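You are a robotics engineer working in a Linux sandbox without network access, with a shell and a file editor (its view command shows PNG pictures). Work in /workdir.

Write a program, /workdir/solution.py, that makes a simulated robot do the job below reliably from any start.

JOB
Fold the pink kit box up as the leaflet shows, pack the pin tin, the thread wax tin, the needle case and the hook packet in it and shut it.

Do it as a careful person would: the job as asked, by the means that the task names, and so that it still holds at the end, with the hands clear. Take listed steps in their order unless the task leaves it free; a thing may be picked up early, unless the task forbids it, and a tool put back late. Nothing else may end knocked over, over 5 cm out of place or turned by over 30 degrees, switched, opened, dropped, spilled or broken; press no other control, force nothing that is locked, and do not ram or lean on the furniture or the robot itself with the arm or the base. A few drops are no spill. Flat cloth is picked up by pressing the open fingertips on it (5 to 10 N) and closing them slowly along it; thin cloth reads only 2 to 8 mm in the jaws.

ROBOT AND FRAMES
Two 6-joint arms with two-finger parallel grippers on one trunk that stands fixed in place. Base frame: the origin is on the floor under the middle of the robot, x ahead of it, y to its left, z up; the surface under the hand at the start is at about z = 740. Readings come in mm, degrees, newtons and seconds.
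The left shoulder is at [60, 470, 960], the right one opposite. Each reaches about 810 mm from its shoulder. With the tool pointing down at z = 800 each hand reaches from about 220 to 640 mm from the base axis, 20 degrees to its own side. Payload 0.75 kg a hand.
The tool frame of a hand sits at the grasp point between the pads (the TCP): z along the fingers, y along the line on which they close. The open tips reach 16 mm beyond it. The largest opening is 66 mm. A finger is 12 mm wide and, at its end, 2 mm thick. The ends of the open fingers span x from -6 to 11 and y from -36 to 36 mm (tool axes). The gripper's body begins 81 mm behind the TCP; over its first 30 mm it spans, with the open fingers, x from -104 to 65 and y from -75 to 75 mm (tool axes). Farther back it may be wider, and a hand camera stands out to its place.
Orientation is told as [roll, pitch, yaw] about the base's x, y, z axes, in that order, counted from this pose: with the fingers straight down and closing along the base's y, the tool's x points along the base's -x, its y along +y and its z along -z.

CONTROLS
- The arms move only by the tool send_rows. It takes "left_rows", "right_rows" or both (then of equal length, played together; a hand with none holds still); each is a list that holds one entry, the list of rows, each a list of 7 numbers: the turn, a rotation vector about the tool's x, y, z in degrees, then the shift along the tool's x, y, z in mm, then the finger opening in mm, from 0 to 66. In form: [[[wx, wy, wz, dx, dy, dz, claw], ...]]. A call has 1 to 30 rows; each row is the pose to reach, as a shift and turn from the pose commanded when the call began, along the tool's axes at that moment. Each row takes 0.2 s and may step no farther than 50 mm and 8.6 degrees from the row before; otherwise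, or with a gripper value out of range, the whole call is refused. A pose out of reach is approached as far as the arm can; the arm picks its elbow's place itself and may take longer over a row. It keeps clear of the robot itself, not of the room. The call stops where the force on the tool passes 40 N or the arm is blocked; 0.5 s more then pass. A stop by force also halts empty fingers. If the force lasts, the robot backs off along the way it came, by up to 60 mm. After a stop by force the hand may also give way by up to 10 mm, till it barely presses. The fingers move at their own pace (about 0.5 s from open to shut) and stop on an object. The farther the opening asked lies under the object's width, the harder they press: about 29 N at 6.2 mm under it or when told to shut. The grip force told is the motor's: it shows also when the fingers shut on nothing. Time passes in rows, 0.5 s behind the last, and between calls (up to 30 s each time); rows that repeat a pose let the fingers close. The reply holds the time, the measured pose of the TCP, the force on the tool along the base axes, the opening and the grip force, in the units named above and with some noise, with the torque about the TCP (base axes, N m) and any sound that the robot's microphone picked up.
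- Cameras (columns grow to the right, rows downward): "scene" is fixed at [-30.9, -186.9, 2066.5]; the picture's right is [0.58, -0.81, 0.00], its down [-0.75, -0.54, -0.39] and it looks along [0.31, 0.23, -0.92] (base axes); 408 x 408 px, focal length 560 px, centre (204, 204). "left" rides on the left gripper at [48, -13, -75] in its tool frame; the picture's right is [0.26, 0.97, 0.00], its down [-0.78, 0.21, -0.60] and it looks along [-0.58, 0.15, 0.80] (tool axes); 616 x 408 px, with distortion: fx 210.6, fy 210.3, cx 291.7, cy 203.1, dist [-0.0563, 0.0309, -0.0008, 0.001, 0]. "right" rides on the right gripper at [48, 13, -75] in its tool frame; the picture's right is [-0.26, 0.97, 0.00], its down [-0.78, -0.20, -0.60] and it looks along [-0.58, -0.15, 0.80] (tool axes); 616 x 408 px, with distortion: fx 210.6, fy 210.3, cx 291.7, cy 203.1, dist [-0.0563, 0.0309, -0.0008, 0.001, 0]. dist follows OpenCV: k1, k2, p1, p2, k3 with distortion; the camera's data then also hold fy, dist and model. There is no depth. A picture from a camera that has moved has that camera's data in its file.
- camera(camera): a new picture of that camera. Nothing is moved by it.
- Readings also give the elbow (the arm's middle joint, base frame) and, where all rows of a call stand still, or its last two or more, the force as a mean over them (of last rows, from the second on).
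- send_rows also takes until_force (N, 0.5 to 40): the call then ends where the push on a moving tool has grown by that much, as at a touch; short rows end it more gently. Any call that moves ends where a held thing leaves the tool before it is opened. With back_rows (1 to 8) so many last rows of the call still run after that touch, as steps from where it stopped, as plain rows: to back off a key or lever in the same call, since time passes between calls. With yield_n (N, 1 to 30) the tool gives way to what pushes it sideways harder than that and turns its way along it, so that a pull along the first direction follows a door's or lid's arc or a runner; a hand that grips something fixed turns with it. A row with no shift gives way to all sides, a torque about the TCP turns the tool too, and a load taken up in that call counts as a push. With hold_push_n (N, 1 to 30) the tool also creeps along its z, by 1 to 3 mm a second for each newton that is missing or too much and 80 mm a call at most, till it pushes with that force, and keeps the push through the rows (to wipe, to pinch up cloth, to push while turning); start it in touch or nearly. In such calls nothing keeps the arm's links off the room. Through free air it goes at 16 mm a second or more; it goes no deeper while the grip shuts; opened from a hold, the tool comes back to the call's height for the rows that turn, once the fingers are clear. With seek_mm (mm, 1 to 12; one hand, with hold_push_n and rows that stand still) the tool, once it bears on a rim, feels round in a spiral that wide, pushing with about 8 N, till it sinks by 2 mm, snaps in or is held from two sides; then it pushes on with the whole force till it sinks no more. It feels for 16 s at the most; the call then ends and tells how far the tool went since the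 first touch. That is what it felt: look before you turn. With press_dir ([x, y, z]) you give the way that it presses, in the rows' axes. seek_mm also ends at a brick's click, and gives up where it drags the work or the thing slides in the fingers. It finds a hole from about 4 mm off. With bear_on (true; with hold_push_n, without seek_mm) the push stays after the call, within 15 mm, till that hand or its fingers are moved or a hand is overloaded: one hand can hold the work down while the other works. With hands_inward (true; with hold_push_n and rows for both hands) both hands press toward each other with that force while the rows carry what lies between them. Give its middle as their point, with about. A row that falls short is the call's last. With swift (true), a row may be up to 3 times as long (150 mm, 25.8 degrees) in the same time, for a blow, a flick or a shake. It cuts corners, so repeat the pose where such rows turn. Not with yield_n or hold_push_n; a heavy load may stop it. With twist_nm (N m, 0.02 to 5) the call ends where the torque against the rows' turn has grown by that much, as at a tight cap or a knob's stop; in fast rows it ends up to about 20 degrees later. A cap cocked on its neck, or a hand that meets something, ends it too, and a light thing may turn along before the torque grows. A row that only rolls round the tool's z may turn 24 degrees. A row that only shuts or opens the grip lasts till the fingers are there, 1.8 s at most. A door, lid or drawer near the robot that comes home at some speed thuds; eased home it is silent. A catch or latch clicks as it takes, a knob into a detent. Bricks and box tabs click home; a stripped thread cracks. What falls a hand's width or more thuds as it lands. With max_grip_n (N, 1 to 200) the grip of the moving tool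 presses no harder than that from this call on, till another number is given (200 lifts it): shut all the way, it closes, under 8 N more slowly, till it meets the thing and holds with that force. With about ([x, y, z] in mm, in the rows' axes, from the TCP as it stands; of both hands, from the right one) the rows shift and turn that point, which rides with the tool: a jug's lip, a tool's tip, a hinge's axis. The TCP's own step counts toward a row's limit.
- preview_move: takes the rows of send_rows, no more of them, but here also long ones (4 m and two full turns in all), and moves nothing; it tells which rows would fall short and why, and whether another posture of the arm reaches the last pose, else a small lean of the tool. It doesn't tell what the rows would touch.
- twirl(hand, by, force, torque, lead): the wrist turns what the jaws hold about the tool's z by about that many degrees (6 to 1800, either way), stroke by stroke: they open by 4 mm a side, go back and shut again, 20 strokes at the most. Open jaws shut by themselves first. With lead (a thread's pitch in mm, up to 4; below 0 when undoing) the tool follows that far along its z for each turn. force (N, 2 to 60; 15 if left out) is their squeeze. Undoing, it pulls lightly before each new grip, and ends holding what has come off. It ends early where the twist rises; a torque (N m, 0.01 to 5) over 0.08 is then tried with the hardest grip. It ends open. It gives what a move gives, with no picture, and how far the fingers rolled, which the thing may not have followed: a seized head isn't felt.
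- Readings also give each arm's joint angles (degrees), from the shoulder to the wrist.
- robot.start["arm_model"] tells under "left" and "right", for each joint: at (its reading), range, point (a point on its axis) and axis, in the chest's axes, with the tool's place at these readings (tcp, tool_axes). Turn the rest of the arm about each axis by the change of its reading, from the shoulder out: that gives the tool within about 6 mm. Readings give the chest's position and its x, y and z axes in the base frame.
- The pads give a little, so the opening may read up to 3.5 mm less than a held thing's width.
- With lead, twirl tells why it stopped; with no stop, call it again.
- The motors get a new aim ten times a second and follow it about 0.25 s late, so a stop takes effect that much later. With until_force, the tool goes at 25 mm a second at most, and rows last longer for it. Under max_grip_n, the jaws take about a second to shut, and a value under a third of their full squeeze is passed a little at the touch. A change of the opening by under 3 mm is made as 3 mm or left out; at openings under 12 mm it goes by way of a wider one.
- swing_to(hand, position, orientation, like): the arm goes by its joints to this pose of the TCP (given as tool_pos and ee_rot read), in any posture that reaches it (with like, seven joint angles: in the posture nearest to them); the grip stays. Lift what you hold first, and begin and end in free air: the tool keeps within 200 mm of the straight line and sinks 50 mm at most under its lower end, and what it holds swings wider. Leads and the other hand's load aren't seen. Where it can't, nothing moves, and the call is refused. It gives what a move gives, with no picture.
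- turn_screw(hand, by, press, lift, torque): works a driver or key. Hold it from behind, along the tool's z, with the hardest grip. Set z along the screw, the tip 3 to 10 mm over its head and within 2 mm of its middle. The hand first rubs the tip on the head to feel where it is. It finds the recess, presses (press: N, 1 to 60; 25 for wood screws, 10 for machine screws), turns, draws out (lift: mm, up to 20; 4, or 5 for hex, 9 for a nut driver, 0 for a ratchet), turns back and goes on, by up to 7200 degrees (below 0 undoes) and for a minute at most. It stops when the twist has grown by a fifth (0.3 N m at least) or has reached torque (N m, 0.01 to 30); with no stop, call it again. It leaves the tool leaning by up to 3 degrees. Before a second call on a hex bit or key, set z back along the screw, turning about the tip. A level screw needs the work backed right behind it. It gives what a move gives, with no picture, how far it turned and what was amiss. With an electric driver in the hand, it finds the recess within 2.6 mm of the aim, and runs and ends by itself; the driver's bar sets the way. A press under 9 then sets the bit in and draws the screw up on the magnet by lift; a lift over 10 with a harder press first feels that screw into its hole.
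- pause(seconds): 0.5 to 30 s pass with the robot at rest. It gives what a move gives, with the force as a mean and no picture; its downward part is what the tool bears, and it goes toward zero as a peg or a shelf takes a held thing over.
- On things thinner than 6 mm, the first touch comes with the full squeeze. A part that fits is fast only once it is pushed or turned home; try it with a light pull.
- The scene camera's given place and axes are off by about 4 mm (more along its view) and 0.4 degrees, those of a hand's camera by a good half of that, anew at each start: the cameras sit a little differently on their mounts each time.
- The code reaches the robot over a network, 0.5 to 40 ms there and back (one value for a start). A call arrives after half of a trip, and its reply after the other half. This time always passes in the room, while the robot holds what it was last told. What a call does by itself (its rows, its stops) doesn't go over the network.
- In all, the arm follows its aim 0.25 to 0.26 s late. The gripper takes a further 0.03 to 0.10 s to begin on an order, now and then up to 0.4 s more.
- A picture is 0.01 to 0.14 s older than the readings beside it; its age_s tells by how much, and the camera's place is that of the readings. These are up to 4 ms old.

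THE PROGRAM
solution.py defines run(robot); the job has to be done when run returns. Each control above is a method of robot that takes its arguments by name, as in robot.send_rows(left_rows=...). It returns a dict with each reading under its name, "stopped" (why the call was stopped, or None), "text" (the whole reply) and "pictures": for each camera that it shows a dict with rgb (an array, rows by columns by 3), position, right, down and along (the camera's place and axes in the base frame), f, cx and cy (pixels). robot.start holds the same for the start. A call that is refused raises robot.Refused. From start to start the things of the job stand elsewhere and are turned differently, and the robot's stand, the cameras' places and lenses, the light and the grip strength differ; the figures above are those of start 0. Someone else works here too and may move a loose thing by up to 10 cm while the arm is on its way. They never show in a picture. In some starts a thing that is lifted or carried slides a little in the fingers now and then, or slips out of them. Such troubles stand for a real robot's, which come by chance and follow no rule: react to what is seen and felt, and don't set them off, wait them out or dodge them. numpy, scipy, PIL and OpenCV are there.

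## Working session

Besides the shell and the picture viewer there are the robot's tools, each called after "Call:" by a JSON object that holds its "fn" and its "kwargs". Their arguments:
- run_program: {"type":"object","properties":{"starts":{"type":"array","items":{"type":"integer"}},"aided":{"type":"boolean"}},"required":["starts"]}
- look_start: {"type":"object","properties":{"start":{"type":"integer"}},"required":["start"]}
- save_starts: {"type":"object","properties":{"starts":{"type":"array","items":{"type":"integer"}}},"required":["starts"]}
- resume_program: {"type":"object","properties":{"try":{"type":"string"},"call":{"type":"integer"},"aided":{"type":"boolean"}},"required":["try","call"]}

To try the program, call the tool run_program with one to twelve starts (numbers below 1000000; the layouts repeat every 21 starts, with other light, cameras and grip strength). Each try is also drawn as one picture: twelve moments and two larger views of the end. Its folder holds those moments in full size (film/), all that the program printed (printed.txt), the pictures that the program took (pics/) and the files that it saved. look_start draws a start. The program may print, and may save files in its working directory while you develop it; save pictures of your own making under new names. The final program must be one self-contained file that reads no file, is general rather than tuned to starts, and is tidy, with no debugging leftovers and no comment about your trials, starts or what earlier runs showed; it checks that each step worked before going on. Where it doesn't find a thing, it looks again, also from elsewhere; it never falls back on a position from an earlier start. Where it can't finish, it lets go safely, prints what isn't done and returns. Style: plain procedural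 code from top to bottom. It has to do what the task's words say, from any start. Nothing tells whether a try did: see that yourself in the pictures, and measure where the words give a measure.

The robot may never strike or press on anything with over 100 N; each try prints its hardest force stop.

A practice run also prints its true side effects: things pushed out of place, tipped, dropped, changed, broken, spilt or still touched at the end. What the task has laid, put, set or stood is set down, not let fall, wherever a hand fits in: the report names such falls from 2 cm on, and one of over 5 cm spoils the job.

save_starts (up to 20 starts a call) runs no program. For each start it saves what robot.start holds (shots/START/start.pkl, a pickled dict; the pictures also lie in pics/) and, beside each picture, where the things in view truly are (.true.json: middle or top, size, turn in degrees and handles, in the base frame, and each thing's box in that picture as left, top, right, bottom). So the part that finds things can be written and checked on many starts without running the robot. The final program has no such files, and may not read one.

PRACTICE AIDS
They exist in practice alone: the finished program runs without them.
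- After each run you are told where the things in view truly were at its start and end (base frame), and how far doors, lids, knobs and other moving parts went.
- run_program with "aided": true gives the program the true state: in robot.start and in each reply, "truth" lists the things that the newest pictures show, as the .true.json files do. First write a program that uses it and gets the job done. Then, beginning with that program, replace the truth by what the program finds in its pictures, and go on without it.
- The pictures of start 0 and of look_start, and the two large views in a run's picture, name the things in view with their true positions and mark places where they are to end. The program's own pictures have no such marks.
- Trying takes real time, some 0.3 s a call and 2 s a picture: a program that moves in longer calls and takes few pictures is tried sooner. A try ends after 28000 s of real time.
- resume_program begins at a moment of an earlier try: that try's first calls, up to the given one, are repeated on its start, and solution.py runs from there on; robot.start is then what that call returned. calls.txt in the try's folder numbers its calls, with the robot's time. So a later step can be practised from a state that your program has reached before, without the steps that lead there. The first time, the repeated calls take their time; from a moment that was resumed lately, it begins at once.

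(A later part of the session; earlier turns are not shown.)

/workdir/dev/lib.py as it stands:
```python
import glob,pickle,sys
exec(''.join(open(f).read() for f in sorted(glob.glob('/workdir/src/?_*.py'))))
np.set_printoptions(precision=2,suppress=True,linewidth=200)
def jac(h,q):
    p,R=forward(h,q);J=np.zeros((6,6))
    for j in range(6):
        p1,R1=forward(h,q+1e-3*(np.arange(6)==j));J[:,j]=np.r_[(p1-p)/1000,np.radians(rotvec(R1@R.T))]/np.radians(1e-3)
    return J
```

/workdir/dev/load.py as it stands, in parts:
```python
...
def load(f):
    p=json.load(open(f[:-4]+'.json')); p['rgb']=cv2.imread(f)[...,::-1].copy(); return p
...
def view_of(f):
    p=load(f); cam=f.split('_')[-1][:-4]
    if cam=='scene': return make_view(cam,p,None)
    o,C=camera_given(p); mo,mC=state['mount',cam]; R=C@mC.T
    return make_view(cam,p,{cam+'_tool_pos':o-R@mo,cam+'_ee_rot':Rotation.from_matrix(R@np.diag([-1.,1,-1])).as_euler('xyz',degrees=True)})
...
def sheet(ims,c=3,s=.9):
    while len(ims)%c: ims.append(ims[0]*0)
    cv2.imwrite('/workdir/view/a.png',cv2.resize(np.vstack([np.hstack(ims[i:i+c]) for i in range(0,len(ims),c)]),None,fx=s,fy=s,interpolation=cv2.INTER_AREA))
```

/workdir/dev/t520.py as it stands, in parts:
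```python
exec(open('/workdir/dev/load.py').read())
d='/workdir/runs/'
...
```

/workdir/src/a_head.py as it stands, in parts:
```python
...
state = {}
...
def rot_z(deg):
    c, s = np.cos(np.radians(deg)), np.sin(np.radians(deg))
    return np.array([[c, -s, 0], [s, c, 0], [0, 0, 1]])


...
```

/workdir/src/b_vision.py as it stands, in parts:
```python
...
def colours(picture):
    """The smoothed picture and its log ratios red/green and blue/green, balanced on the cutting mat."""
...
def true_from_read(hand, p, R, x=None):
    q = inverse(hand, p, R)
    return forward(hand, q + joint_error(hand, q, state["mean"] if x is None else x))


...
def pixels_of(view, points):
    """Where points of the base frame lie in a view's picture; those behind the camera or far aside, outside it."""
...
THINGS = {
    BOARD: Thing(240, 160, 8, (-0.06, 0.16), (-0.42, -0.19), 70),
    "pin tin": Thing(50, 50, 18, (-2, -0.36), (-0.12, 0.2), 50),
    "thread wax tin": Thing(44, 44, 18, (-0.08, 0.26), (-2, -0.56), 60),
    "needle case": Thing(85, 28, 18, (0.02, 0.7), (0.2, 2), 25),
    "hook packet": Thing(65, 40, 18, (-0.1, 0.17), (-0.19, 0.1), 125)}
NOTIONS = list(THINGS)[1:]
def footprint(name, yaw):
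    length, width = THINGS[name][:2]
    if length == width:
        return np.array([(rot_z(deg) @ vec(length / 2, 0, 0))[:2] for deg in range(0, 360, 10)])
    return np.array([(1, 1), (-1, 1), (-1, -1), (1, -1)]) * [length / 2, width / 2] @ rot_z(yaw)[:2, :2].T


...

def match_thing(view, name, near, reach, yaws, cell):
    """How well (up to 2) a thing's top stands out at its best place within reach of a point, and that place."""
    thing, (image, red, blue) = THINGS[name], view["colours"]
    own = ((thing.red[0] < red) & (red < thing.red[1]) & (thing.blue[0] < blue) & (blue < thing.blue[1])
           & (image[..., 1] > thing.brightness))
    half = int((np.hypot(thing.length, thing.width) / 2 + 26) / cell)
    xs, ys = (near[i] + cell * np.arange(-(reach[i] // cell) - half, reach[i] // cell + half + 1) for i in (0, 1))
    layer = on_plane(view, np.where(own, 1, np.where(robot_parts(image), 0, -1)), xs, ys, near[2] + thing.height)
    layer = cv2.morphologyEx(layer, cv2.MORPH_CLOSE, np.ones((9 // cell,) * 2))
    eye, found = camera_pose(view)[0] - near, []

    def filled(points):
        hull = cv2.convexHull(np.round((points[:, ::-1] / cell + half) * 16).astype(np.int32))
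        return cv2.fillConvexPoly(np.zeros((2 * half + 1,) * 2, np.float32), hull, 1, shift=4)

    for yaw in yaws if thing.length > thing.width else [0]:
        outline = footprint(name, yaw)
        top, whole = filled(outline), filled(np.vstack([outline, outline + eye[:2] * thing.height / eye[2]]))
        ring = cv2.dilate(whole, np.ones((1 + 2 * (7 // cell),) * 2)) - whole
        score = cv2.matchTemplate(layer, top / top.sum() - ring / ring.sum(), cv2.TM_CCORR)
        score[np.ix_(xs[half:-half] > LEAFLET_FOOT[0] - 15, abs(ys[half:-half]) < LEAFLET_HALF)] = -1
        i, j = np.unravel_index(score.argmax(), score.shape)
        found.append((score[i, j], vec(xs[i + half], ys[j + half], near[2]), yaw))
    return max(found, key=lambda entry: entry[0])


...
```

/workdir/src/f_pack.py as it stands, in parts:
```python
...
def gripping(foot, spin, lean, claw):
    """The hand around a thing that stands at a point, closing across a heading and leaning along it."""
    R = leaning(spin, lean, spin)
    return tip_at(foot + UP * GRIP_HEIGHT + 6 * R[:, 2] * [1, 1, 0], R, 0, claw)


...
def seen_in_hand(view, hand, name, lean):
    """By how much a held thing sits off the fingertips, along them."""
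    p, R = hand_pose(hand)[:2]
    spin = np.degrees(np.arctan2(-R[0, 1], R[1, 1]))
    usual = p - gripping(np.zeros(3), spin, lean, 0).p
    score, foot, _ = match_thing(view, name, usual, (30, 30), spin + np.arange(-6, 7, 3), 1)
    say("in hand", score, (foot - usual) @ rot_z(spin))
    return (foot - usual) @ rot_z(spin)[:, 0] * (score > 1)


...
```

```bash
cd /workdir && cmp solution.py bak/final_118.py && echo intact && python3 - <<'E'
from PIL import Image, ImageDraw
import glob,os
ds=sorted(glob.glob('runs/118_*'))
for d in ds:
    pics=sorted((f for f in os.listdir(d+'/pics') if f.endswith('.png')),key=lambda f:int(f.split('_')[0]))
    print(d[-4:],pics[-9:],sorted(os.listdir(d+'/film'))[-3:])
W,H=462,306
im=Image.new('RGB',(W*4,H*3))
for i,d in enumerate(ds):
    pics=sorted((f for f in os.listdir(d+'/pics') if f.endswith('.png')),key=lambda f:int(f.split('_')[0]))
    k=pics[-4]
    a=Image.open(d+'/pics/'+k).convert('RGB'); a.thumbnail((W,H))
    im.paste(a,((i%4)*W,(i//4)*H)); ImageDraw.Draw(im).text(((i%4)*W+4,(i//4)*H+4),d[-4:]+' '+k,fill=(0,255,255))
im.save('view/trays118.png')
im=Image.new('RGB',(408*4,408*3))
for i,d in enumerate(ds):
    pics=sorted((f for f in os.listdir(d+'/pics') if f.endswith('scene.png')),key=lambda f:int(f.split('_')[0]))
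    a=Image.open(d+'/pics/'+pics[-1]).convert('RGB')
    im.paste(a,((i%4)*408,(i//4)*408)); ImageDraw.Draw(im).text(((i%4)*408+4,(i//4)*408+4),d[-4:]+' '+pics[-1],fill=(0,255,255))
im.save('view/ends118.png')
E
```

```text
intact
2131 ['642_left.png', '648_left.png', '652_left.png', '654_left.png', '659_left.png', '665_left.png', '669_left.png', '671_left.png', '690_scene.png'] ['09_898s.png', '10_1028s.png', '11_1163s.png']
2141 ['560_left.png', '566_left.png', '569_left.png', '571_left.png', '576_left.png', '582_left.png', '586_left.png', '588_left.png', '607_scene.png'] ['09_779s.png', '10_942s.png', '11_1036s.png']
2142 ['609_left.png', '616_left.png', '619_left.png', '621_left.png', '626_left.png', '632_left.png', '636_left.png', '638_left.png', '657_scene.png'] ['09_865s.png', '10_966s.png', '11_1112s.png']
2143 ['576_left.png', '582_left.png', '586_left.png', '588_left.png', '593_left.png', '599_left.png', '603_left.png', '605_left.png', '624_scene.png'] ['09_897s.png', '10_969s.png', '11_1101s.png']
2144 ['604_left.png', '610_left.png', '613_left.png', '616_left.png', '621_left.png', '627_left.png', '631_left.png', '633_left.png', '652_scene.png'] ['09_882s.png', '10_1033s.png', '11_1110s.png']
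2145 ['558_left.png', '564_left.png', '567_left.png', '569_left.png', '574_left.png', '580_left.png', '584_left.png', '586_left.png', '605_scene.png'] ['09_777s.png', '10_945s.png', '11_1041s.png']
2146 ['616_scene.png', '617_scene.png', '619_left.png', '621_left.png', '626_left.png', '632_left.png', '636_left.png', '638_left.png', '657_scene.png'] ['09_944s.png', '10_1071s.png', '11_1160s.png']
2147 ['599_left.png', '605_left.png', '608_left.png', '610_left.png', '615_left.png', '621_left.png', '625_left.png', '628_left.png', '646_scene.png'] ['09_841s.png', '10_990s.png', '11_1091s.png']
2148 ['651_left.png', '657_left.png', '660_left.png', '662_left.png', '668_left.png', '674_left.png', '678_left.png', '680_left.png', '699_scene.png'] ['09_924s.png', '10_1068s.png', '11_1200s.png']
2149 ['588_left.png', '595_left.png', '598_left.png', '600_left.png', '605_left.png', '611_left.png', '615_left.png', '617_left.png', '636_scene.png'] ['09_875s.png', '10_993s.png', '11_1081s.png']
2150 ['634_left.png', '641_left.png', '644_left.png', '646_left.png', '651_left.png', '657_left.png', '661_left.png', '663_left.png', '682_scene.png'] ['09_883s.png', '10_1025s.png', '11_1167s.png']
2151 ['606_left.png', '612_left.png', '615_left.png', '617_left.png', '622_left.png', '628_left.png', '633_left.png', '635_left.png', '653_scene.png'] ['09_894s.png', '10_949s.png', '11_1104s.png']
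```

View /workdir/view/trays118.png

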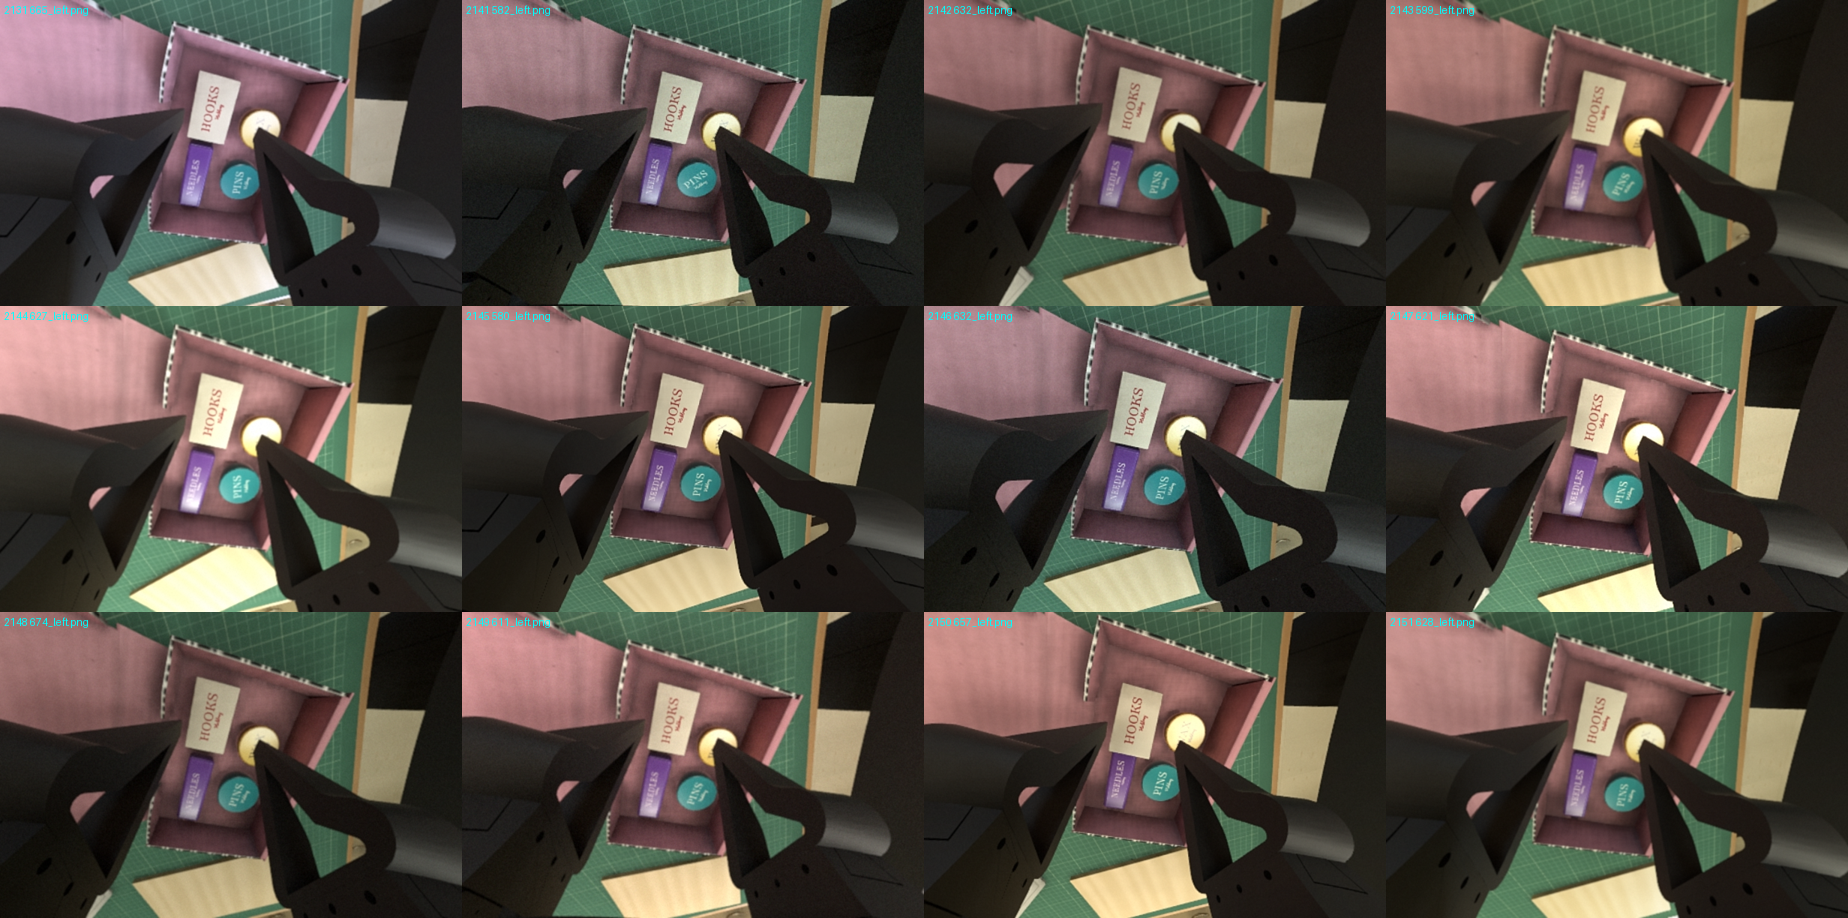

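View /workdir/view/ends118.png

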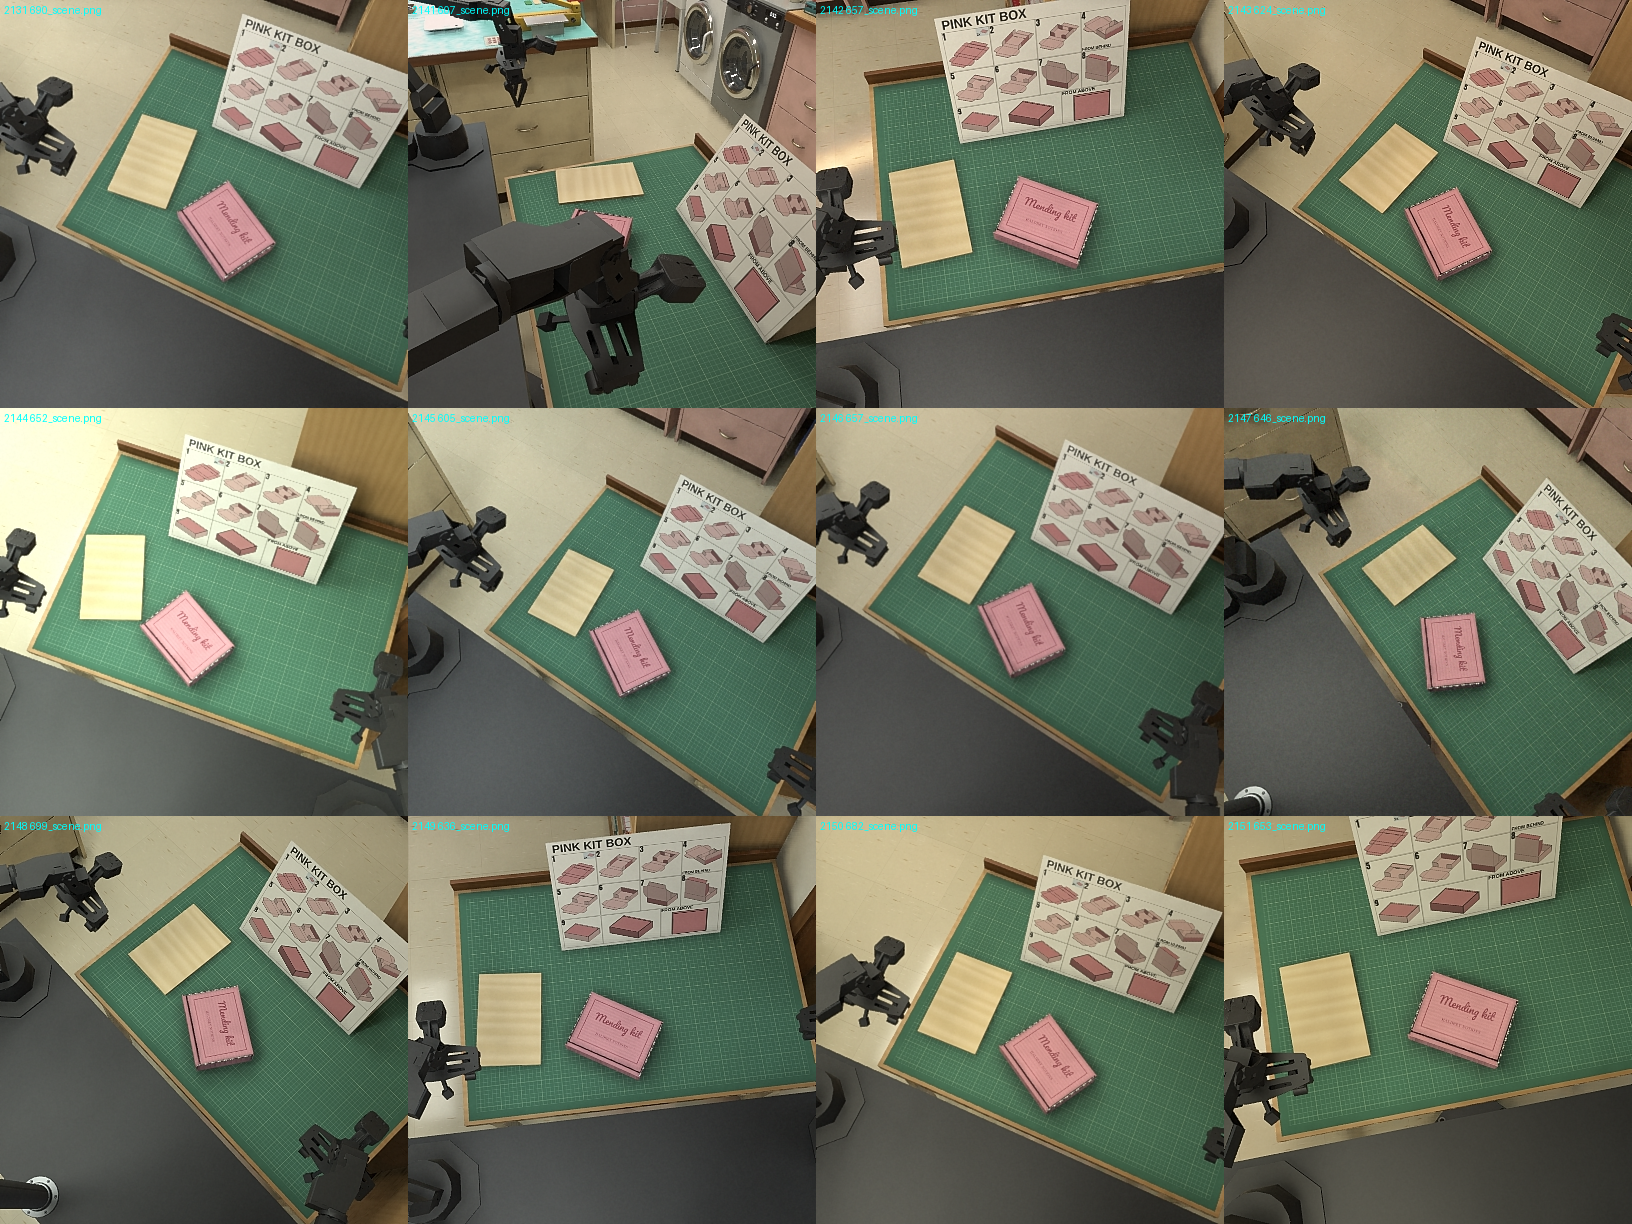

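```bash
cd /workdir && cat > dev/inhand.py <<'E'
exec(open('/workdir/dev/load.py').read())
import os
pre=pickle.load(open('/workdir/runs/105_start2128/v_463.pkl','rb'))[0]
ims=[]
for d in sorted(glob.glob('/workdir/runs/118_*')):
    state.clear(); state.update(pre); state['mean']=pre['mean']*0
    pics=sorted((f for f in os.listdir(d+'/pics') if f.endswith('.png')),key=lambda f:int(f.split('_')[0]))
    v=view_of(d+'/pics/'+pics[-5])
    p,R=v['read']; spin=np.degrees(np.arctan2(-R[0,1],R[1,1]))
    lean=np.degrees(np.arcsin(R[:,2]@rot_z(spin)[:,0]))
    usual=p-gripping(np.zeros(3),spin,round(lean/15)*15,0).p
    s,foot,_=match_thing(v,'hook packet',usual,(30,30),spin+np.arange(-6,7,3),1)
    print(d[-4:],pics[-5],round(lean),round(float(s),2),((foot-usual)@rot_z(spin))[:2])
    im=v['picture']['rgb'][...,::-1].copy(); image,red,blue=v['colours']; t=THINGS['hook packet']
    own=(t.red[0]<red)&(red<t.red[1])&(t.blue[0]<blue)&(blue<t.blue[1])&(image[...,1]>t.brightness)
    im[own]=im[own]//2+np.array([127,0,0],np.uint8)
    cv2.putText(im,d[-4:],(4,14),0,.5,(255,255,0)); ims.append(im)
sheet(ims,4,.72)
E
python3 dev/inhand.py; cd runs; python3 - <<'E'
import os
d='118_start2151'
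calls=[l.split() for l in open(d+'/calls.txt') if l.strip() and l.split()[0].isdigit()]
cams=[int(c[0]) for c in calls if c[-1]=='camera']
pics=sorted((f[:-4] for f in os.listdir(d+'/pics') if f.endswith('.png') and not f.startswith('000')),key=lambda f:int(f.split('_')[0]))
inv=dict(zip(cams,pics)); prev=0
for c in calls:
    n=int(c[0]);t=float(c[1])
    if 485<=n<=525: print(n,f'{t-prev:.1f}',c[-1],inv.get(n,''),end=' | ')
    prev=t
E
```

```text
2131 659_left.png -15 1.36 [-5.56  1.06]
2141 576_left.png -15 1.13 [-5.45  1.51]
2142 626_left.png -15 0.83 [-9.06  1.7 ]
2143 593_left.png -15 1.34 [-3.03  2.79]
2144 621_left.png -12 1.29 [-4.49  2.97]
2145 574_left.png -15 1.08 [-7.4   5.03]
2146 626_left.png -13 1.01 [-8.22  2.11]
2147 615_left.png -15 1.11 [0.89 0.46]
2148 668_left.png -15 0.93 [-14.33   1.63]
2149 605_left.png -13 0.86 [-15.5    1.95]
2150 651_left.png -16 0.93 [-16.25   2.21]
2151 622_left.png -13 1.3 [-3.59  0.3 ]
485 2.7 send_rows  | 486 0.0 camera 539_left | 487 1.7 send_rows  | 488 0.0 camera 541_left | 489 1.5 send_rows  | 490 0.9 send_rows  | 491 1.2 send_rows  | 492 0.7 send_rows  | 493 0.7 send_rows  | 494 0.7 send_rows  | 495 2.8 send_rows  | 496 1.3 swing_to  | 497 3.6 send_rows  | 498 0.0 camera 551_left | 499 3.0 send_rows  | 500 0.0 camera 553_left | 501 1.5 send_rows  | 502 1.7 send_rows  | 503 2.1 send_rows  | 504 0.7 send_rows  | 505 1.3 send_rows  | 506 1.1 send_rows  | 507 0.8 swing_to  | 508 3.1 send_rows  | 509 0.0 camera 563_scene | 510 4.3 camera 564_scene | 511 4.8 send_rows  | 512 0.0 camera 566_left | 513 2.4 send_rows  | 514 0.0 camera 568_left | 515 1.4 send_rows  | 516 1.7 send_rows  | 517 1.9 send_rows  | 518 3.4 send_rows  | 519 0.0 camera 573_left | 520 1.9 send_rows  | 521 1.5 send_rows  | 522 0.8 send_rows  | 523 1.1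 send_rows  | 524 2.1 send_rows  | 525 0.0 camera 579_left | 
```

View /workdir/view/a.png

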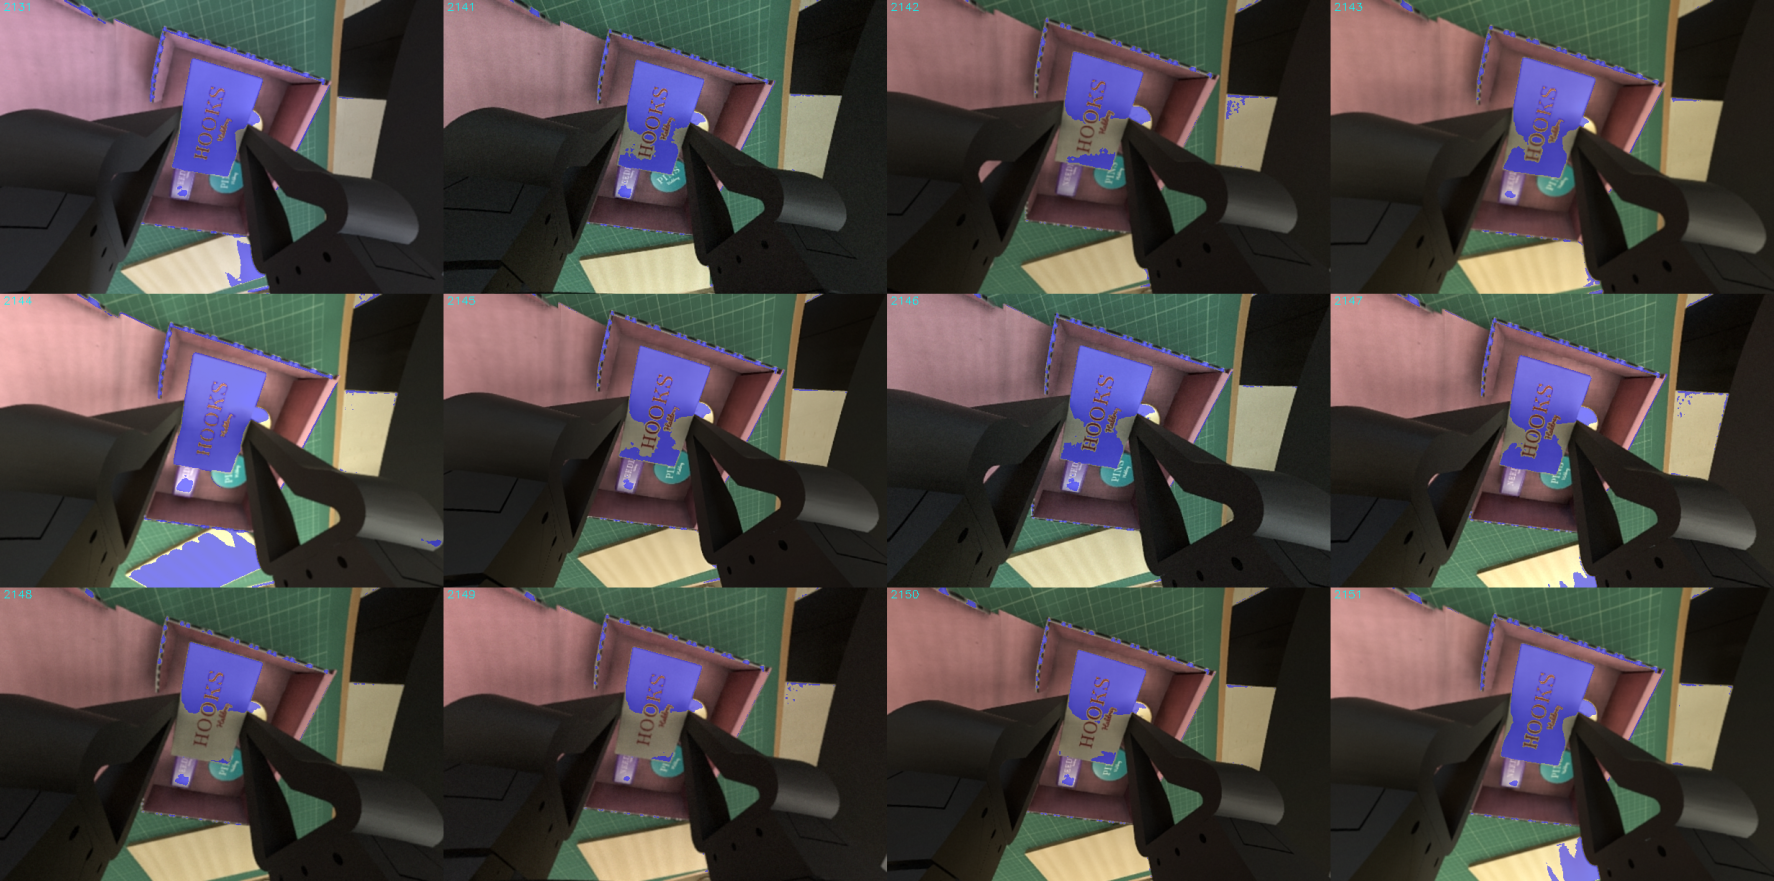

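```bash
cd /workdir && python3 - <<'E'
p='src/b_vision.py'; s=open(p).read()
s=s.replace('def match_thing(view, name, near, reach, yaws, cell):','def match_thing(view, name, near, reach, yaws, cell, light=1.0):')
s=s.replace('(image[..., 1] > thing.brightness))','(image[..., 1] > thing.brightness * light))')
open(p,'w').write(s)
E
cat > dev/inhand2.py <<'E'
exec(open('/workdir/dev/load.py').read())
import os
from multiprocessing import Pool
LIGHTS=(1,.8,.7,.6,.5,.4)
def one(d):
    out=[]; L=open(d+'/dbg.txt').read().split('\n'); name=None
    for i,l in enumerate(L):
        m=re.match(r'===== pack the (.*) \d',l)
        if m: name=m[1]
        m=re.match(r'PLAN \S+ (\w) \((\S+), (\S+), (\S+)\)',l)
        if m and name: lean=float(m[4]) if re.fullmatch(r'-?\d+',m[4]) else 0
        if l.startswith('in hand'):
            k=int(re.match(r'\[(\d+)\]',L[i-1])[1])
            pre,cam,pic,read,_,_=pickle.load(open(f'{d}/v_{k:03d}.pkl','rb')); state.clear(); state.update(pre)
            pic['rgb']=cv2.imdecode(pic['rgb'],1)
            v={'camera':cam,'picture':pic,'colours':colours(pic),'read':read}
            p,R=true_from_read(cam,*read); spin=np.degrees(np.arctan2(-R[0,1],R[1,1]))
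            usual=p-gripping(np.zeros(3),spin,lean,0).p; r=[]
            for li in LIGHTS:
                s,foot,_=match_thing(v,name,usual,(30,30),spin+np.arange(-6,7,3),1,li)
                r.append((s,((foot-usual)@rot_z(spin))[0]))
            out.append((name,r))
    return out
ds=[d for d in sorted(glob.glob('/workdir/runs/*')) if int(os.path.basename(d)[:3])>=70 and os.path.exists(d+'/dbg.txt')]
R=sum(Pool(4).map(one,ds),[])
for n in NOTIONS:
    a=np.array([r for m,r in R if m==n]); print(n,len(a))
    for j,li in enumerate(LIGHTS):
        ok=a[:,j,0]>1
        print('  ',li,'score',np.percentile(a[:,j,0],[0,10,50]),'used',ok.sum(),'x',np.percentile(a[ok,j,1],[0,10,50,90,100]).round(1))
E
python3 dev/inhand2.py; sed -i 's/spin+np.arange(-6,7,3),1)/spin+np.arange(-6,7,3),1,0.5)/; s/>t.brightness)/>t.brightness*.5)/' dev/inhand.py && python3 dev/inhand.py
```

```text
pin tin 64
   1 score [1.21 1.42 1.58] used 64 x [-0.9  0.5  2.   4.5  6.7]
   0.8 score [1.22 1.43 1.58] used 64 x [-0.9  0.5  2.   4.5  6.7]
   0.7 score [1.22 1.43 1.59] used 64 x [-0.9  0.5  2.2  4.5  6.2]
   0.6 score [1.22 1.43 1.59] used 64 x [-0.9  0.1  2.2  4.5  6.2]
   0.5 score [1.22 1.43 1.59] used 64 x [-0.9  0.   2.2  4.5  6.2]
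   0.4 score [1.17 1.41 1.58] used 64 x [-0.9  0.   2.2  4.5  6.2]
thread wax tin 64
   1 score [1.38 1.49 1.63] used 64 x [-3.6 -0.9  1.4  3.1  4.5]
   0.8 score [1.39 1.5  1.64] used 64 x [-3.6 -0.9  1.4  3.1  4.5]
   0.7 score [1.39 1.5  1.64] used 64 x [-3.6 -0.6  1.4  3.1  4.5]
   0.6 score [1.39 1.51 1.64] used 64 x [-3.6 -0.6  1.4  3.1  4.5]
   0.5 score [1.39 1.51 1.64] used 64 x [-3.6 -0.6  1.4  3.1  4.5]
   0.4 score [1.35 1.52 1.64] used 64 x [-3.6 -0.6  1.4  3.1  4.5]
needle case 64
   1 score [0.68 0.82 0.9 ] used 1 x [0. 0. 0. 0. 0.]
   0.8 score [0.69 0.82 0.91] used 1 x [0. 0. 0. 0. 0.]
   0.7 score [0.7  0.83 0.9 ] used 1 x [0. 0. 0. 0. 0.]
   0.6 score [0.7  0.82 0.9 ] used 1 x [0.4 0.4 0.4 0.4 0.4]
   0.5 score [0.7  0.8  0.89] used 1 x [0.4 0.4 0.4 0.4 0.4]
   0.4 score [0.7  0.8  0.88] used 1 x [0.4 0.4 0.4 0.4 0.4]
hook packet 64
   1 score [0.46 0.74 0.9 ] used 26 x [-13.2  -5.5  -3.    0.4   1.7]
   0.8 score [0.6  1.02 1.25] used 58 x [-19.   -6.8  -5.   -0.8   3.5]
   0.7 score [0.9  1.05 1.25] used 61 x [-10.8  -6.3  -5.   -0.5   3.1]
   0.6 score [0.94 1.07 1.26] used 62 x [-10.8  -6.3  -5.2  -0.5   4. ]
   0.5 score [0.96 1.07 1.25] used 61 x [-10.8  -6.3  -5.   -0.5   3.1]
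   0.4 score [0.92 1.04 1.21] used 61 x [-10.8  -7.2  -5.   -0.9   3.1]
2131 659_left.png -15 1.34 [-4.99  0.23]
2141 576_left.png -15 1.25 [-5.45  1.51]
2142 626_left.png -15 1.3 [-8.43 -1.4 ]
2143 593_left.png -15 1.39 [-6.09  1.98]
2144 621_left.png -12 1.2 [-3.92  2.15]
2145 574_left.png -15 1.33 [-9.53  2.69]
2146 626_left.png -13 1.13 [-7.71  1.25]
2147 615_left.png -15 1.21 [-9.86  1.66]
2148 668_left.png -15 1.39 [-4.93  0.84]
2149 605_left.png -13 1.36 [-4.99  0.37]
2150 651_left.png -16 1.35 [-4.96  0.61]
2151 622_left.png -13 1.3 [-4.95  0.7 ]
```

```bash
cd /workdir && cat > dev/inhand3.py <<'E'
exec(open('/workdir/dev/load.py').read())
import os
ims=[]
for d in sorted(glob.glob('/workdir/runs/105_*'))+sorted(glob.glob('/workdir/runs/099_*')):
    L=open(d+'/dbg.txt').read().split('\n'); name=None
    for i,l in enumerate(L):
        m=re.match(r'===== pack the (.*) \d',l)
        if m: name=m[1]
        m=re.match(r'PLAN \S+ (\w) \((\S+), (\S+), (\S+)\)',l)
        if m and name: lean=float(m[4]) if re.fullmatch(r'-?\d+',m[4]) else 0
        if l.startswith('in hand') and name=='hook packet':
            k=int(re.match(r'\[(\d+)\]',L[i-1])[1])
            pre,cam,pic,read,_,_=pickle.load(open(f'{d}/v_{k:03d}.pkl','rb')); state.clear(); state.update(pre)
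            pic['rgb']=cv2.imdecode(pic['rgb'],1)
            v={'camera':cam,'picture':pic,'colours':colours(pic),'read':read}
            p,R=true_from_read(cam,*read); spin=np.degrees(np.arctan2(-R[0,1],R[1,1]))
            usual=p-gripping(np.zeros(3),spin,lean,0).p
            s,foot,yaw=match_thing(v,name,usual,(30,30),spin+np.arange(-6,7,3),1,.6)
            pk=[x for x in L[i:] if x.startswith('packed? hook')][0]; c=np.array(re.findall(r'-?\d+\.?\d*',pk),float)
            print(d[-4:],lean,round(float(s),2),((foot-usual)@rot_z(spin))[:2],'| was',l,'| lay at x',round((c[0]+c[2])/2,1))
            im=pic['rgb'][...,::-1].copy()
            for f,col in ((foot,(255,0,0)),(usual,(0,255,255))):
                cv2.polylines(im,[pixels_of(v,np.c_[footprint(name,yaw),np.full(4,18)]+f).round().astype(np.int32)],True,col,1)
            cv2.putText(im,d[-4:],(204,34),0,.5,(255,255,0)); ims.append(np.pad(im[20:290,200:420],((0,0),(0,0),(0,0))))
sheet(ims[:12],6,1.3)
E
python3 dev/inhand3.py
```

```text
2121 -15.0 1.19 [-5.47  1.44] | was in hand 0.91151035 [-10.8 0.7 0.] | lay at x 48.4
2122 -15.0 1.27 [-0.5   0.87] | was in hand 1.2470069 [-1. 1.7 0.] | lay at x 46.8
2124 -15.0 1.32 [-5.48  1.42] | was in hand 1.3272921 [0.4 1.4 0.] | lay at x 45.8
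2125 -15.0 1.26 [-6.33  0.98] | was in hand 0.88306177 [-17.1 1.8 0.] | lay at x 45.4
2126 -15.0 1.23 [-1.88  1.22] | was in hand 0.8773637 [-17.6 2.4 0.] | lay at x 46.5
2127 -15.0 1.28 [-4.08  1.15] | was in hand 1.2802974 [-1.8 1.3 0.] | lay at x 43.4
2128 -15.0 1.08 [-6.34  0.93] | was in hand 0.6942686 [-15.4 2.6 0.] | lay at x 47.2
2129 -15.0 1.26 [0.36 1.37] | was in hand 0.8028194 [-35.5 1.2 0.] | lay at x 45.2
2130 -15.0 0.94 [-11.29   1.57] | was in hand 0.5725407 [-13.2 2.8 0.] | lay at x 44.8
2137 -15.0 1.36 [-4.97  0.58] | was in hand 1.3210608 [-2.7 0.7 0.] | lay at x 45.7
2110 -15.0 1.25 [-4.97  0.58] | was in hand 0.86081785 [-13.5 1.4 0.] | lay at x 49.2
2111 -15.0 1.23 [-0.5   0.87] | was in hand 0.8213837 [-36. 2.5 0.] | lay at x 45.4
2112 -15.0 1.11 [-6.33  0.99] | was in hand 0.8331584 [-14. 2.3 0.] | lay at x 46.8
2113 -15.0 1.19 [1.73 1.  ] | was in hand 0.8467194 [-16.3 2.1 0.] | lay at x 45.6
2114 -15.0 1.37 [-6.32  1.  ] | was in hand 1.3817897 [-6.3 1. 0.] | lay at x 40.4
2115 -15.0 1.21 [-6.34  0.91] | was in hand 1.0208287 [-5.5 1.4 0.] | lay at x 41.7
2117 -15.0 1.19 [-0.5   0.86] | was in hand 0.79623127 [-19.9 2.4 0.] | lay at x 49.6
2118 -15.0 1.23 [-5.48  1.42] | was in hand 1.2457389 [1.7 1. 0.] | lay at x 48.8
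2119 -15.0 1.26 [-0.5   0.87] | was in hand 1.2384217 [-2.4 2.1 0.] | lay at x 43.7
2120 -15.0 1.1 [-4.96  0.63] | was in hand 0.6812427 [-12.6 2. 0.] | lay at x 48.4
2123 -15.0 1.32 [-5.47  1.46] | was in hand 1.2646246 [-1. 1.7 0.] | lay at x 46.4
```

View /workdir/view/a.png

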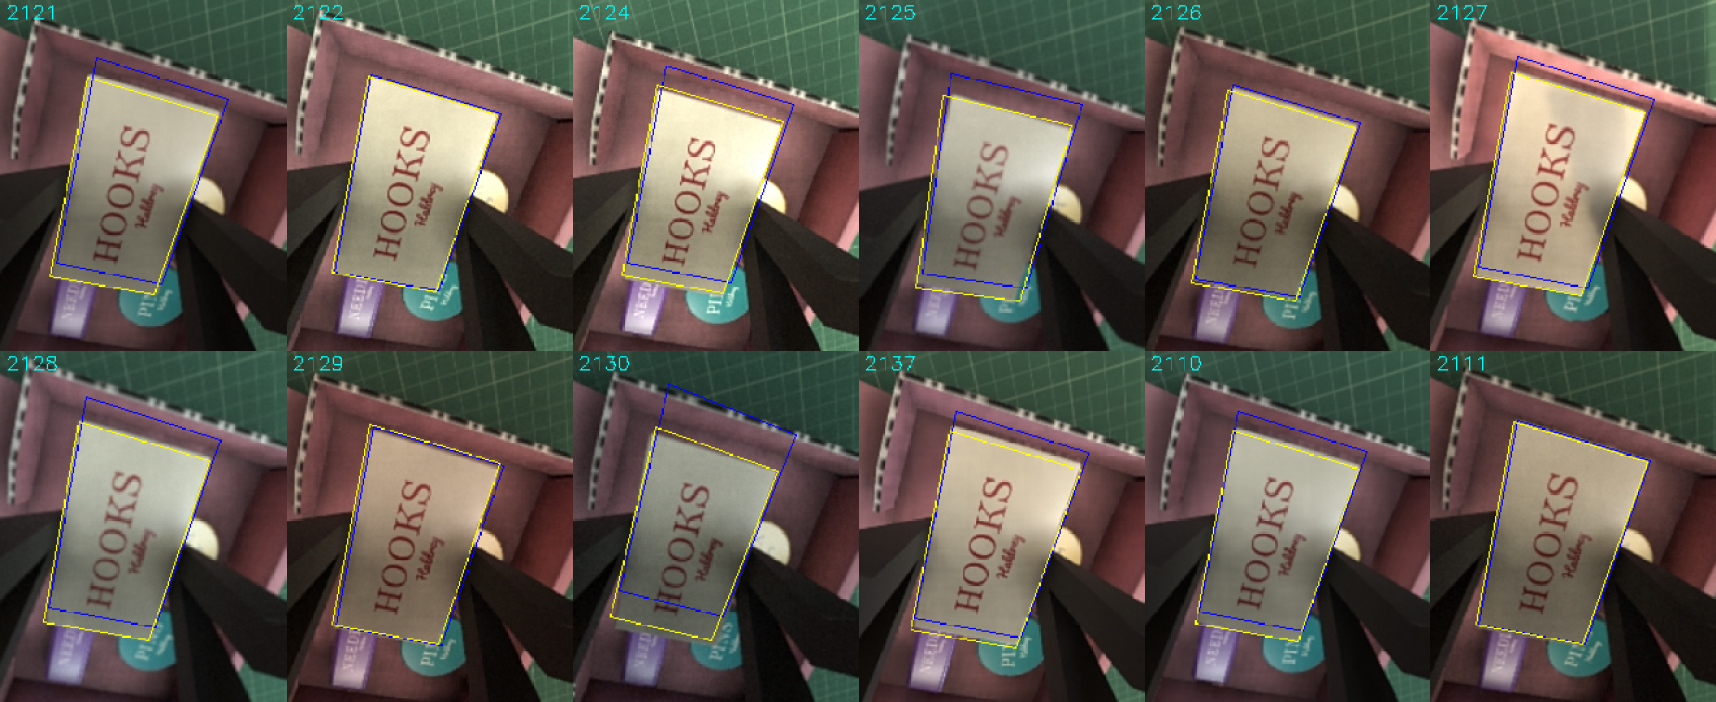

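```bash
cd /workdir && cmp solution.py bak/final_118.py && diff -r bak/src_118 src; cat > dev/inhand4.py <<'E'
exec(open('/workdir/dev/load.py').read())
import os
from multiprocessing import Pool
SL=(0,-6,6,-10,10,-15,15,-22,22)
def one(d):
    out=[]; L=open(d+'/dbg.txt').read().split('\n'); name=None
    for i,l in enumerate(L):
        m=re.match(r'===== pack the (.*) \d',l)
        if m: name=m[1]
        m=re.match(r'PLAN \S+ (\w) \((\S+), (\S+), (\S+)\)',l)
        if m and name: lean=float(m[4]) if re.fullmatch(r'-?\d+',m[4]) else 0
        if l.startswith('in hand'):
            k=int(re.match(r'\[(\d+)\]',L[i-1])[1])
            pre,cam,pic,read,_,_=pickle.load(open(f'{d}/v_{k:03d}.pkl','rb')); state.clear(); state.update(pre)
            pic['rgb']=cv2.imdecode(pic['rgb'],1)
            v={'camera':cam,'picture':pic,'colours':colours(pic),'read':read}
            p,R=true_from_read(cam,*read); spin=np.degrees(np.arctan2(-R[0,1],R[1,1]))
            usual=p-gripping(np.zeros(3),spin,lean,0).p; yaws=spin+np.arange(-6,7,3)
            s,foot,_=match_thing(v,name,usual,(30,30),yaws,1,.6)
            out.append((name,[s,((foot-usual)@rot_z(spin))[0]]+[s-match_thing(v,name,usual+rot_z(spin)[:,0]*sl,(2,2),yaws,1,.6)[0] for sl in SL]))
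    return out
ds=[d for d in sorted(glob.glob('/workdir/runs/*')) if int(os.path.basename(d)[:3])>=70 and os.path.exists(d+'/dbg.txt')]
R=sum(Pool(4).map(one,ds),[])
for n in NOTIONS:
    a=np.array([r for m,r in R if m==n]); print(n,len(a),'score',np.percentile(a[:,0],[0,50]),'x',np.percentile(a[:,1],[0,10,50,90,100]))
    for j,sl in enumerate(SL): print('   slide',sl,'gain',np.percentile(a[:,2+j],[0,10,50,90,100]))
E
python3 dev/inhand4.py
```

```text
diff -r bak/src_118/b_vision.py src/b_vision.py
400c400
< def match_thing(view, name, near, reach, yaws, cell):
---
> def match_thing(view, name, near, reach, yaws, cell, light=1.0):
404c404
<            & (image[..., 1] > thing.brightness))
---
>            & (image[..., 1] > thing.brightness * light))
pin tin 64 score [1.22 1.59] x [-0.87  0.15  2.23  4.47  6.21]
   slide 0 gain [0.   0.   0.   0.07 0.25]
   slide -6 gain [0.09 0.22 0.38 0.6  0.78]
   slide 6 gain [-0.01 -0.    0.04  0.09  0.13]
   slide -10 gain [0.48 0.59 0.76 0.92 1.07]
   slide 10 gain [-0.01  0.08  0.21  0.27  0.31]
   slide -15 gain [0.79 0.92 1.11 1.2  1.33]
   slide 15 gain [0.21 0.34 0.51 0.59 0.66]
   slide -22 gain [0.88 1.09 1.38 1.48 1.57]
   slide 22 gain [0.58 0.9  1.1  1.2  1.29]
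thread wax tin 64 score [1.39 1.64] x [-3.59 -0.6   1.36  3.1   4.46]
   slide 0 gain [0.   0.   0.   0.04 0.11]
   slide -6 gain [-0.    0.19  0.37  0.56  0.67]
   slide 6 gain [-0.01  0.    0.07  0.16  0.31]
   slide -10 gain [0.29 0.59 0.77 0.91 1.02]
   slide 10 gain [0.12 0.19 0.29 0.39 0.56]
   slide -15 gain [0.81 1.   1.11 1.2  1.3 ]
   slide 15 gain [0.39 0.51 0.64 0.76 1.04]
   slide -22 gain [1.09 1.28 1.42 1.55 1.62]
   slide 22 gain [0.95 1.14 1.28 1.4  1.63]
needle case 64 score [0.7 0.9] x [-2.23 -0.5   1.72  3.1   5.31]
   slide 0 gain [0.   0.   0.   0.01 0.03]
   slide -6 gain [0.   0.04 0.08 0.16 0.19]
   slide 6 gain [-0.    0.    0.02  0.05  0.12]
   slide -10 gain [0.06 0.1  0.15 0.21 0.28]
   slide 10 gain [0.02 0.04 0.09 0.14 0.22]
   slide -15 gain [0.06 0.13 0.18 0.23 0.25]
   slide 15 gain [0.1  0.13 0.2  0.29 0.32]
   slide -22 gain [0.02 0.1  0.17 0.21 0.24]
   slide 22 gain [0.32 0.36 0.46 0.56 0.61]
hook packet 64 score [0.94 1.26] x [-11.29  -6.69  -5.21  -0.5    3.96]
   slide 0 gain [0.   0.   0.01 0.05 0.1 ]
   slide -6 gain [0.01 0.02 0.03 0.07 0.22]
   slide 6 gain [-0.02  0.05  0.15  0.29  0.4 ]
   slide -10 gain [0.01 0.03 0.06 0.12 0.29]
   slide 10 gain [0.05 0.16 0.29 0.46 0.59]
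   slide -15 gain [0.03 0.08 0.16 0.29 0.42]
   slide 15 gain [0.23 0.28 0.44 0.63 0.78]
   slide -22 gain [0.14 0.25 0.36 0.49 0.7 ]
   slide 22 gain [0.39 0.51 0.68 0.84 1.04]
```

```bash
cd /workdir && python3 - <<'E'
p='src/f_pack.py'; s=open(p).read()
s=s.replace('"""By how much a held thing sits off the fingertips, along them."""','"""By how much a held thing, which lies in the hand\'s shade, has plainly slid along the fingertips."""')
s=s.replace('''    score, foot, _ = match_thing(view, name, usual, (30, 30), spin + np.arange(-6, 7, 3), 1)
''','''    yaws = spin + np.arange(-6, 7, 3)
    score, foot, _ = match_thing(view, name, usual, (30, 30), yaws, 1, light=0.6)
    unmoved = match_thing(view, name, usual, (2, 2), yaws, 1, light=0.6)[0]
''')
s=s.replace('* (score > 1)\n','* (score > max(1, unmoved + 0.15))\n')
open(p,'w').write(s)
E
python3 dev/final.py && diff bak/final_118.py solution.py; cat > dev/inhand5.py <<'E'
exec(open('/workdir/dev/load.py').read())
import os
pre=pickle.load(open('/workdir/runs/105_start2128/v_463.pkl','rb'))[0]
for d in sorted(glob.glob('/workdir/runs/118_*'))+sorted(glob.glob('/workdir/runs/110_*')):
    state.clear(); state.update(pre); state['mean']=pre['mean']*0
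    pics=sorted((f for f in os.listdir(d+'/pics') if f.endswith('.png')),key=lambda f:int(f.split('_')[0]))
    v=view_of(d+'/pics/'+pics[-5]); p,R=v['read']
    state['reply']={'left_tool_pos':p,'left_ee_rot':Rotation.from_matrix(R@np.diag([-1.,1,-1])).as_euler('xyz',degrees=True),'left_gripper_width':39}
    print(d[-4:],round(float(seen_in_hand(v,'left','hook packet',-15)),1),end='; ')
E
python3 dev/inhand5.py; cp solution.py bak/final_119.py; cp -r src bak/src_119
```

```text
unused top: []
2320 lines; over 130: 11
660c660
< def match_thing(view, name, near, reach, yaws, cell):
---
> def match_thing(view, name, near, reach, yaws, cell, light=1.0):
664c664
<            & (image[..., 1] > thing.brightness))
---
>            & (image[..., 1] > thing.brightness * light))
1969c1969
<     """By how much a held thing sits off the fingertips, along them."""
---
>     """By how much a held thing, which lies in the hand's shade, has plainly slid along the fingertips."""
1973,1974c1973,1976
<     score, foot, _ = match_thing(view, name, usual, (30, 30), spin + np.arange(-6, 7, 3), 1)
<     return (foot - usual) @ rot_z(spin)[:, 0] * (score > 1)
---
>     yaws = spin + np.arange(-6, 7, 3)
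>     score, foot, _ = match_thing(view, name, usual, (30, 30), yaws, 1, light=0.6)
>     unmoved = match_thing(view, name, usual, (2, 2), yaws, 1, light=0.6)[0]
>     return (foot - usual) @ rot_z(spin)[:, 0] * (score > max(1, unmoved + 0.15))
2131 -0.0; 2141 -0.0; 2142 -8.4; 2143 -0.0; 2144 -0.0; 2145 -9.5; 2146 -0.0; 2147 -0.0; 2148 -0.0; 2149 -0.0; 2150 -0.0; 2151 -0.0; 2131 -0.0; 2132 -0.0; 2133 -0.0; 2134 -0.0; 2135 -0.0; 2136 -0.0; 2138 -0.0; 2139 -0.0; 2140 -0.0; 2141 -0.0; 
```

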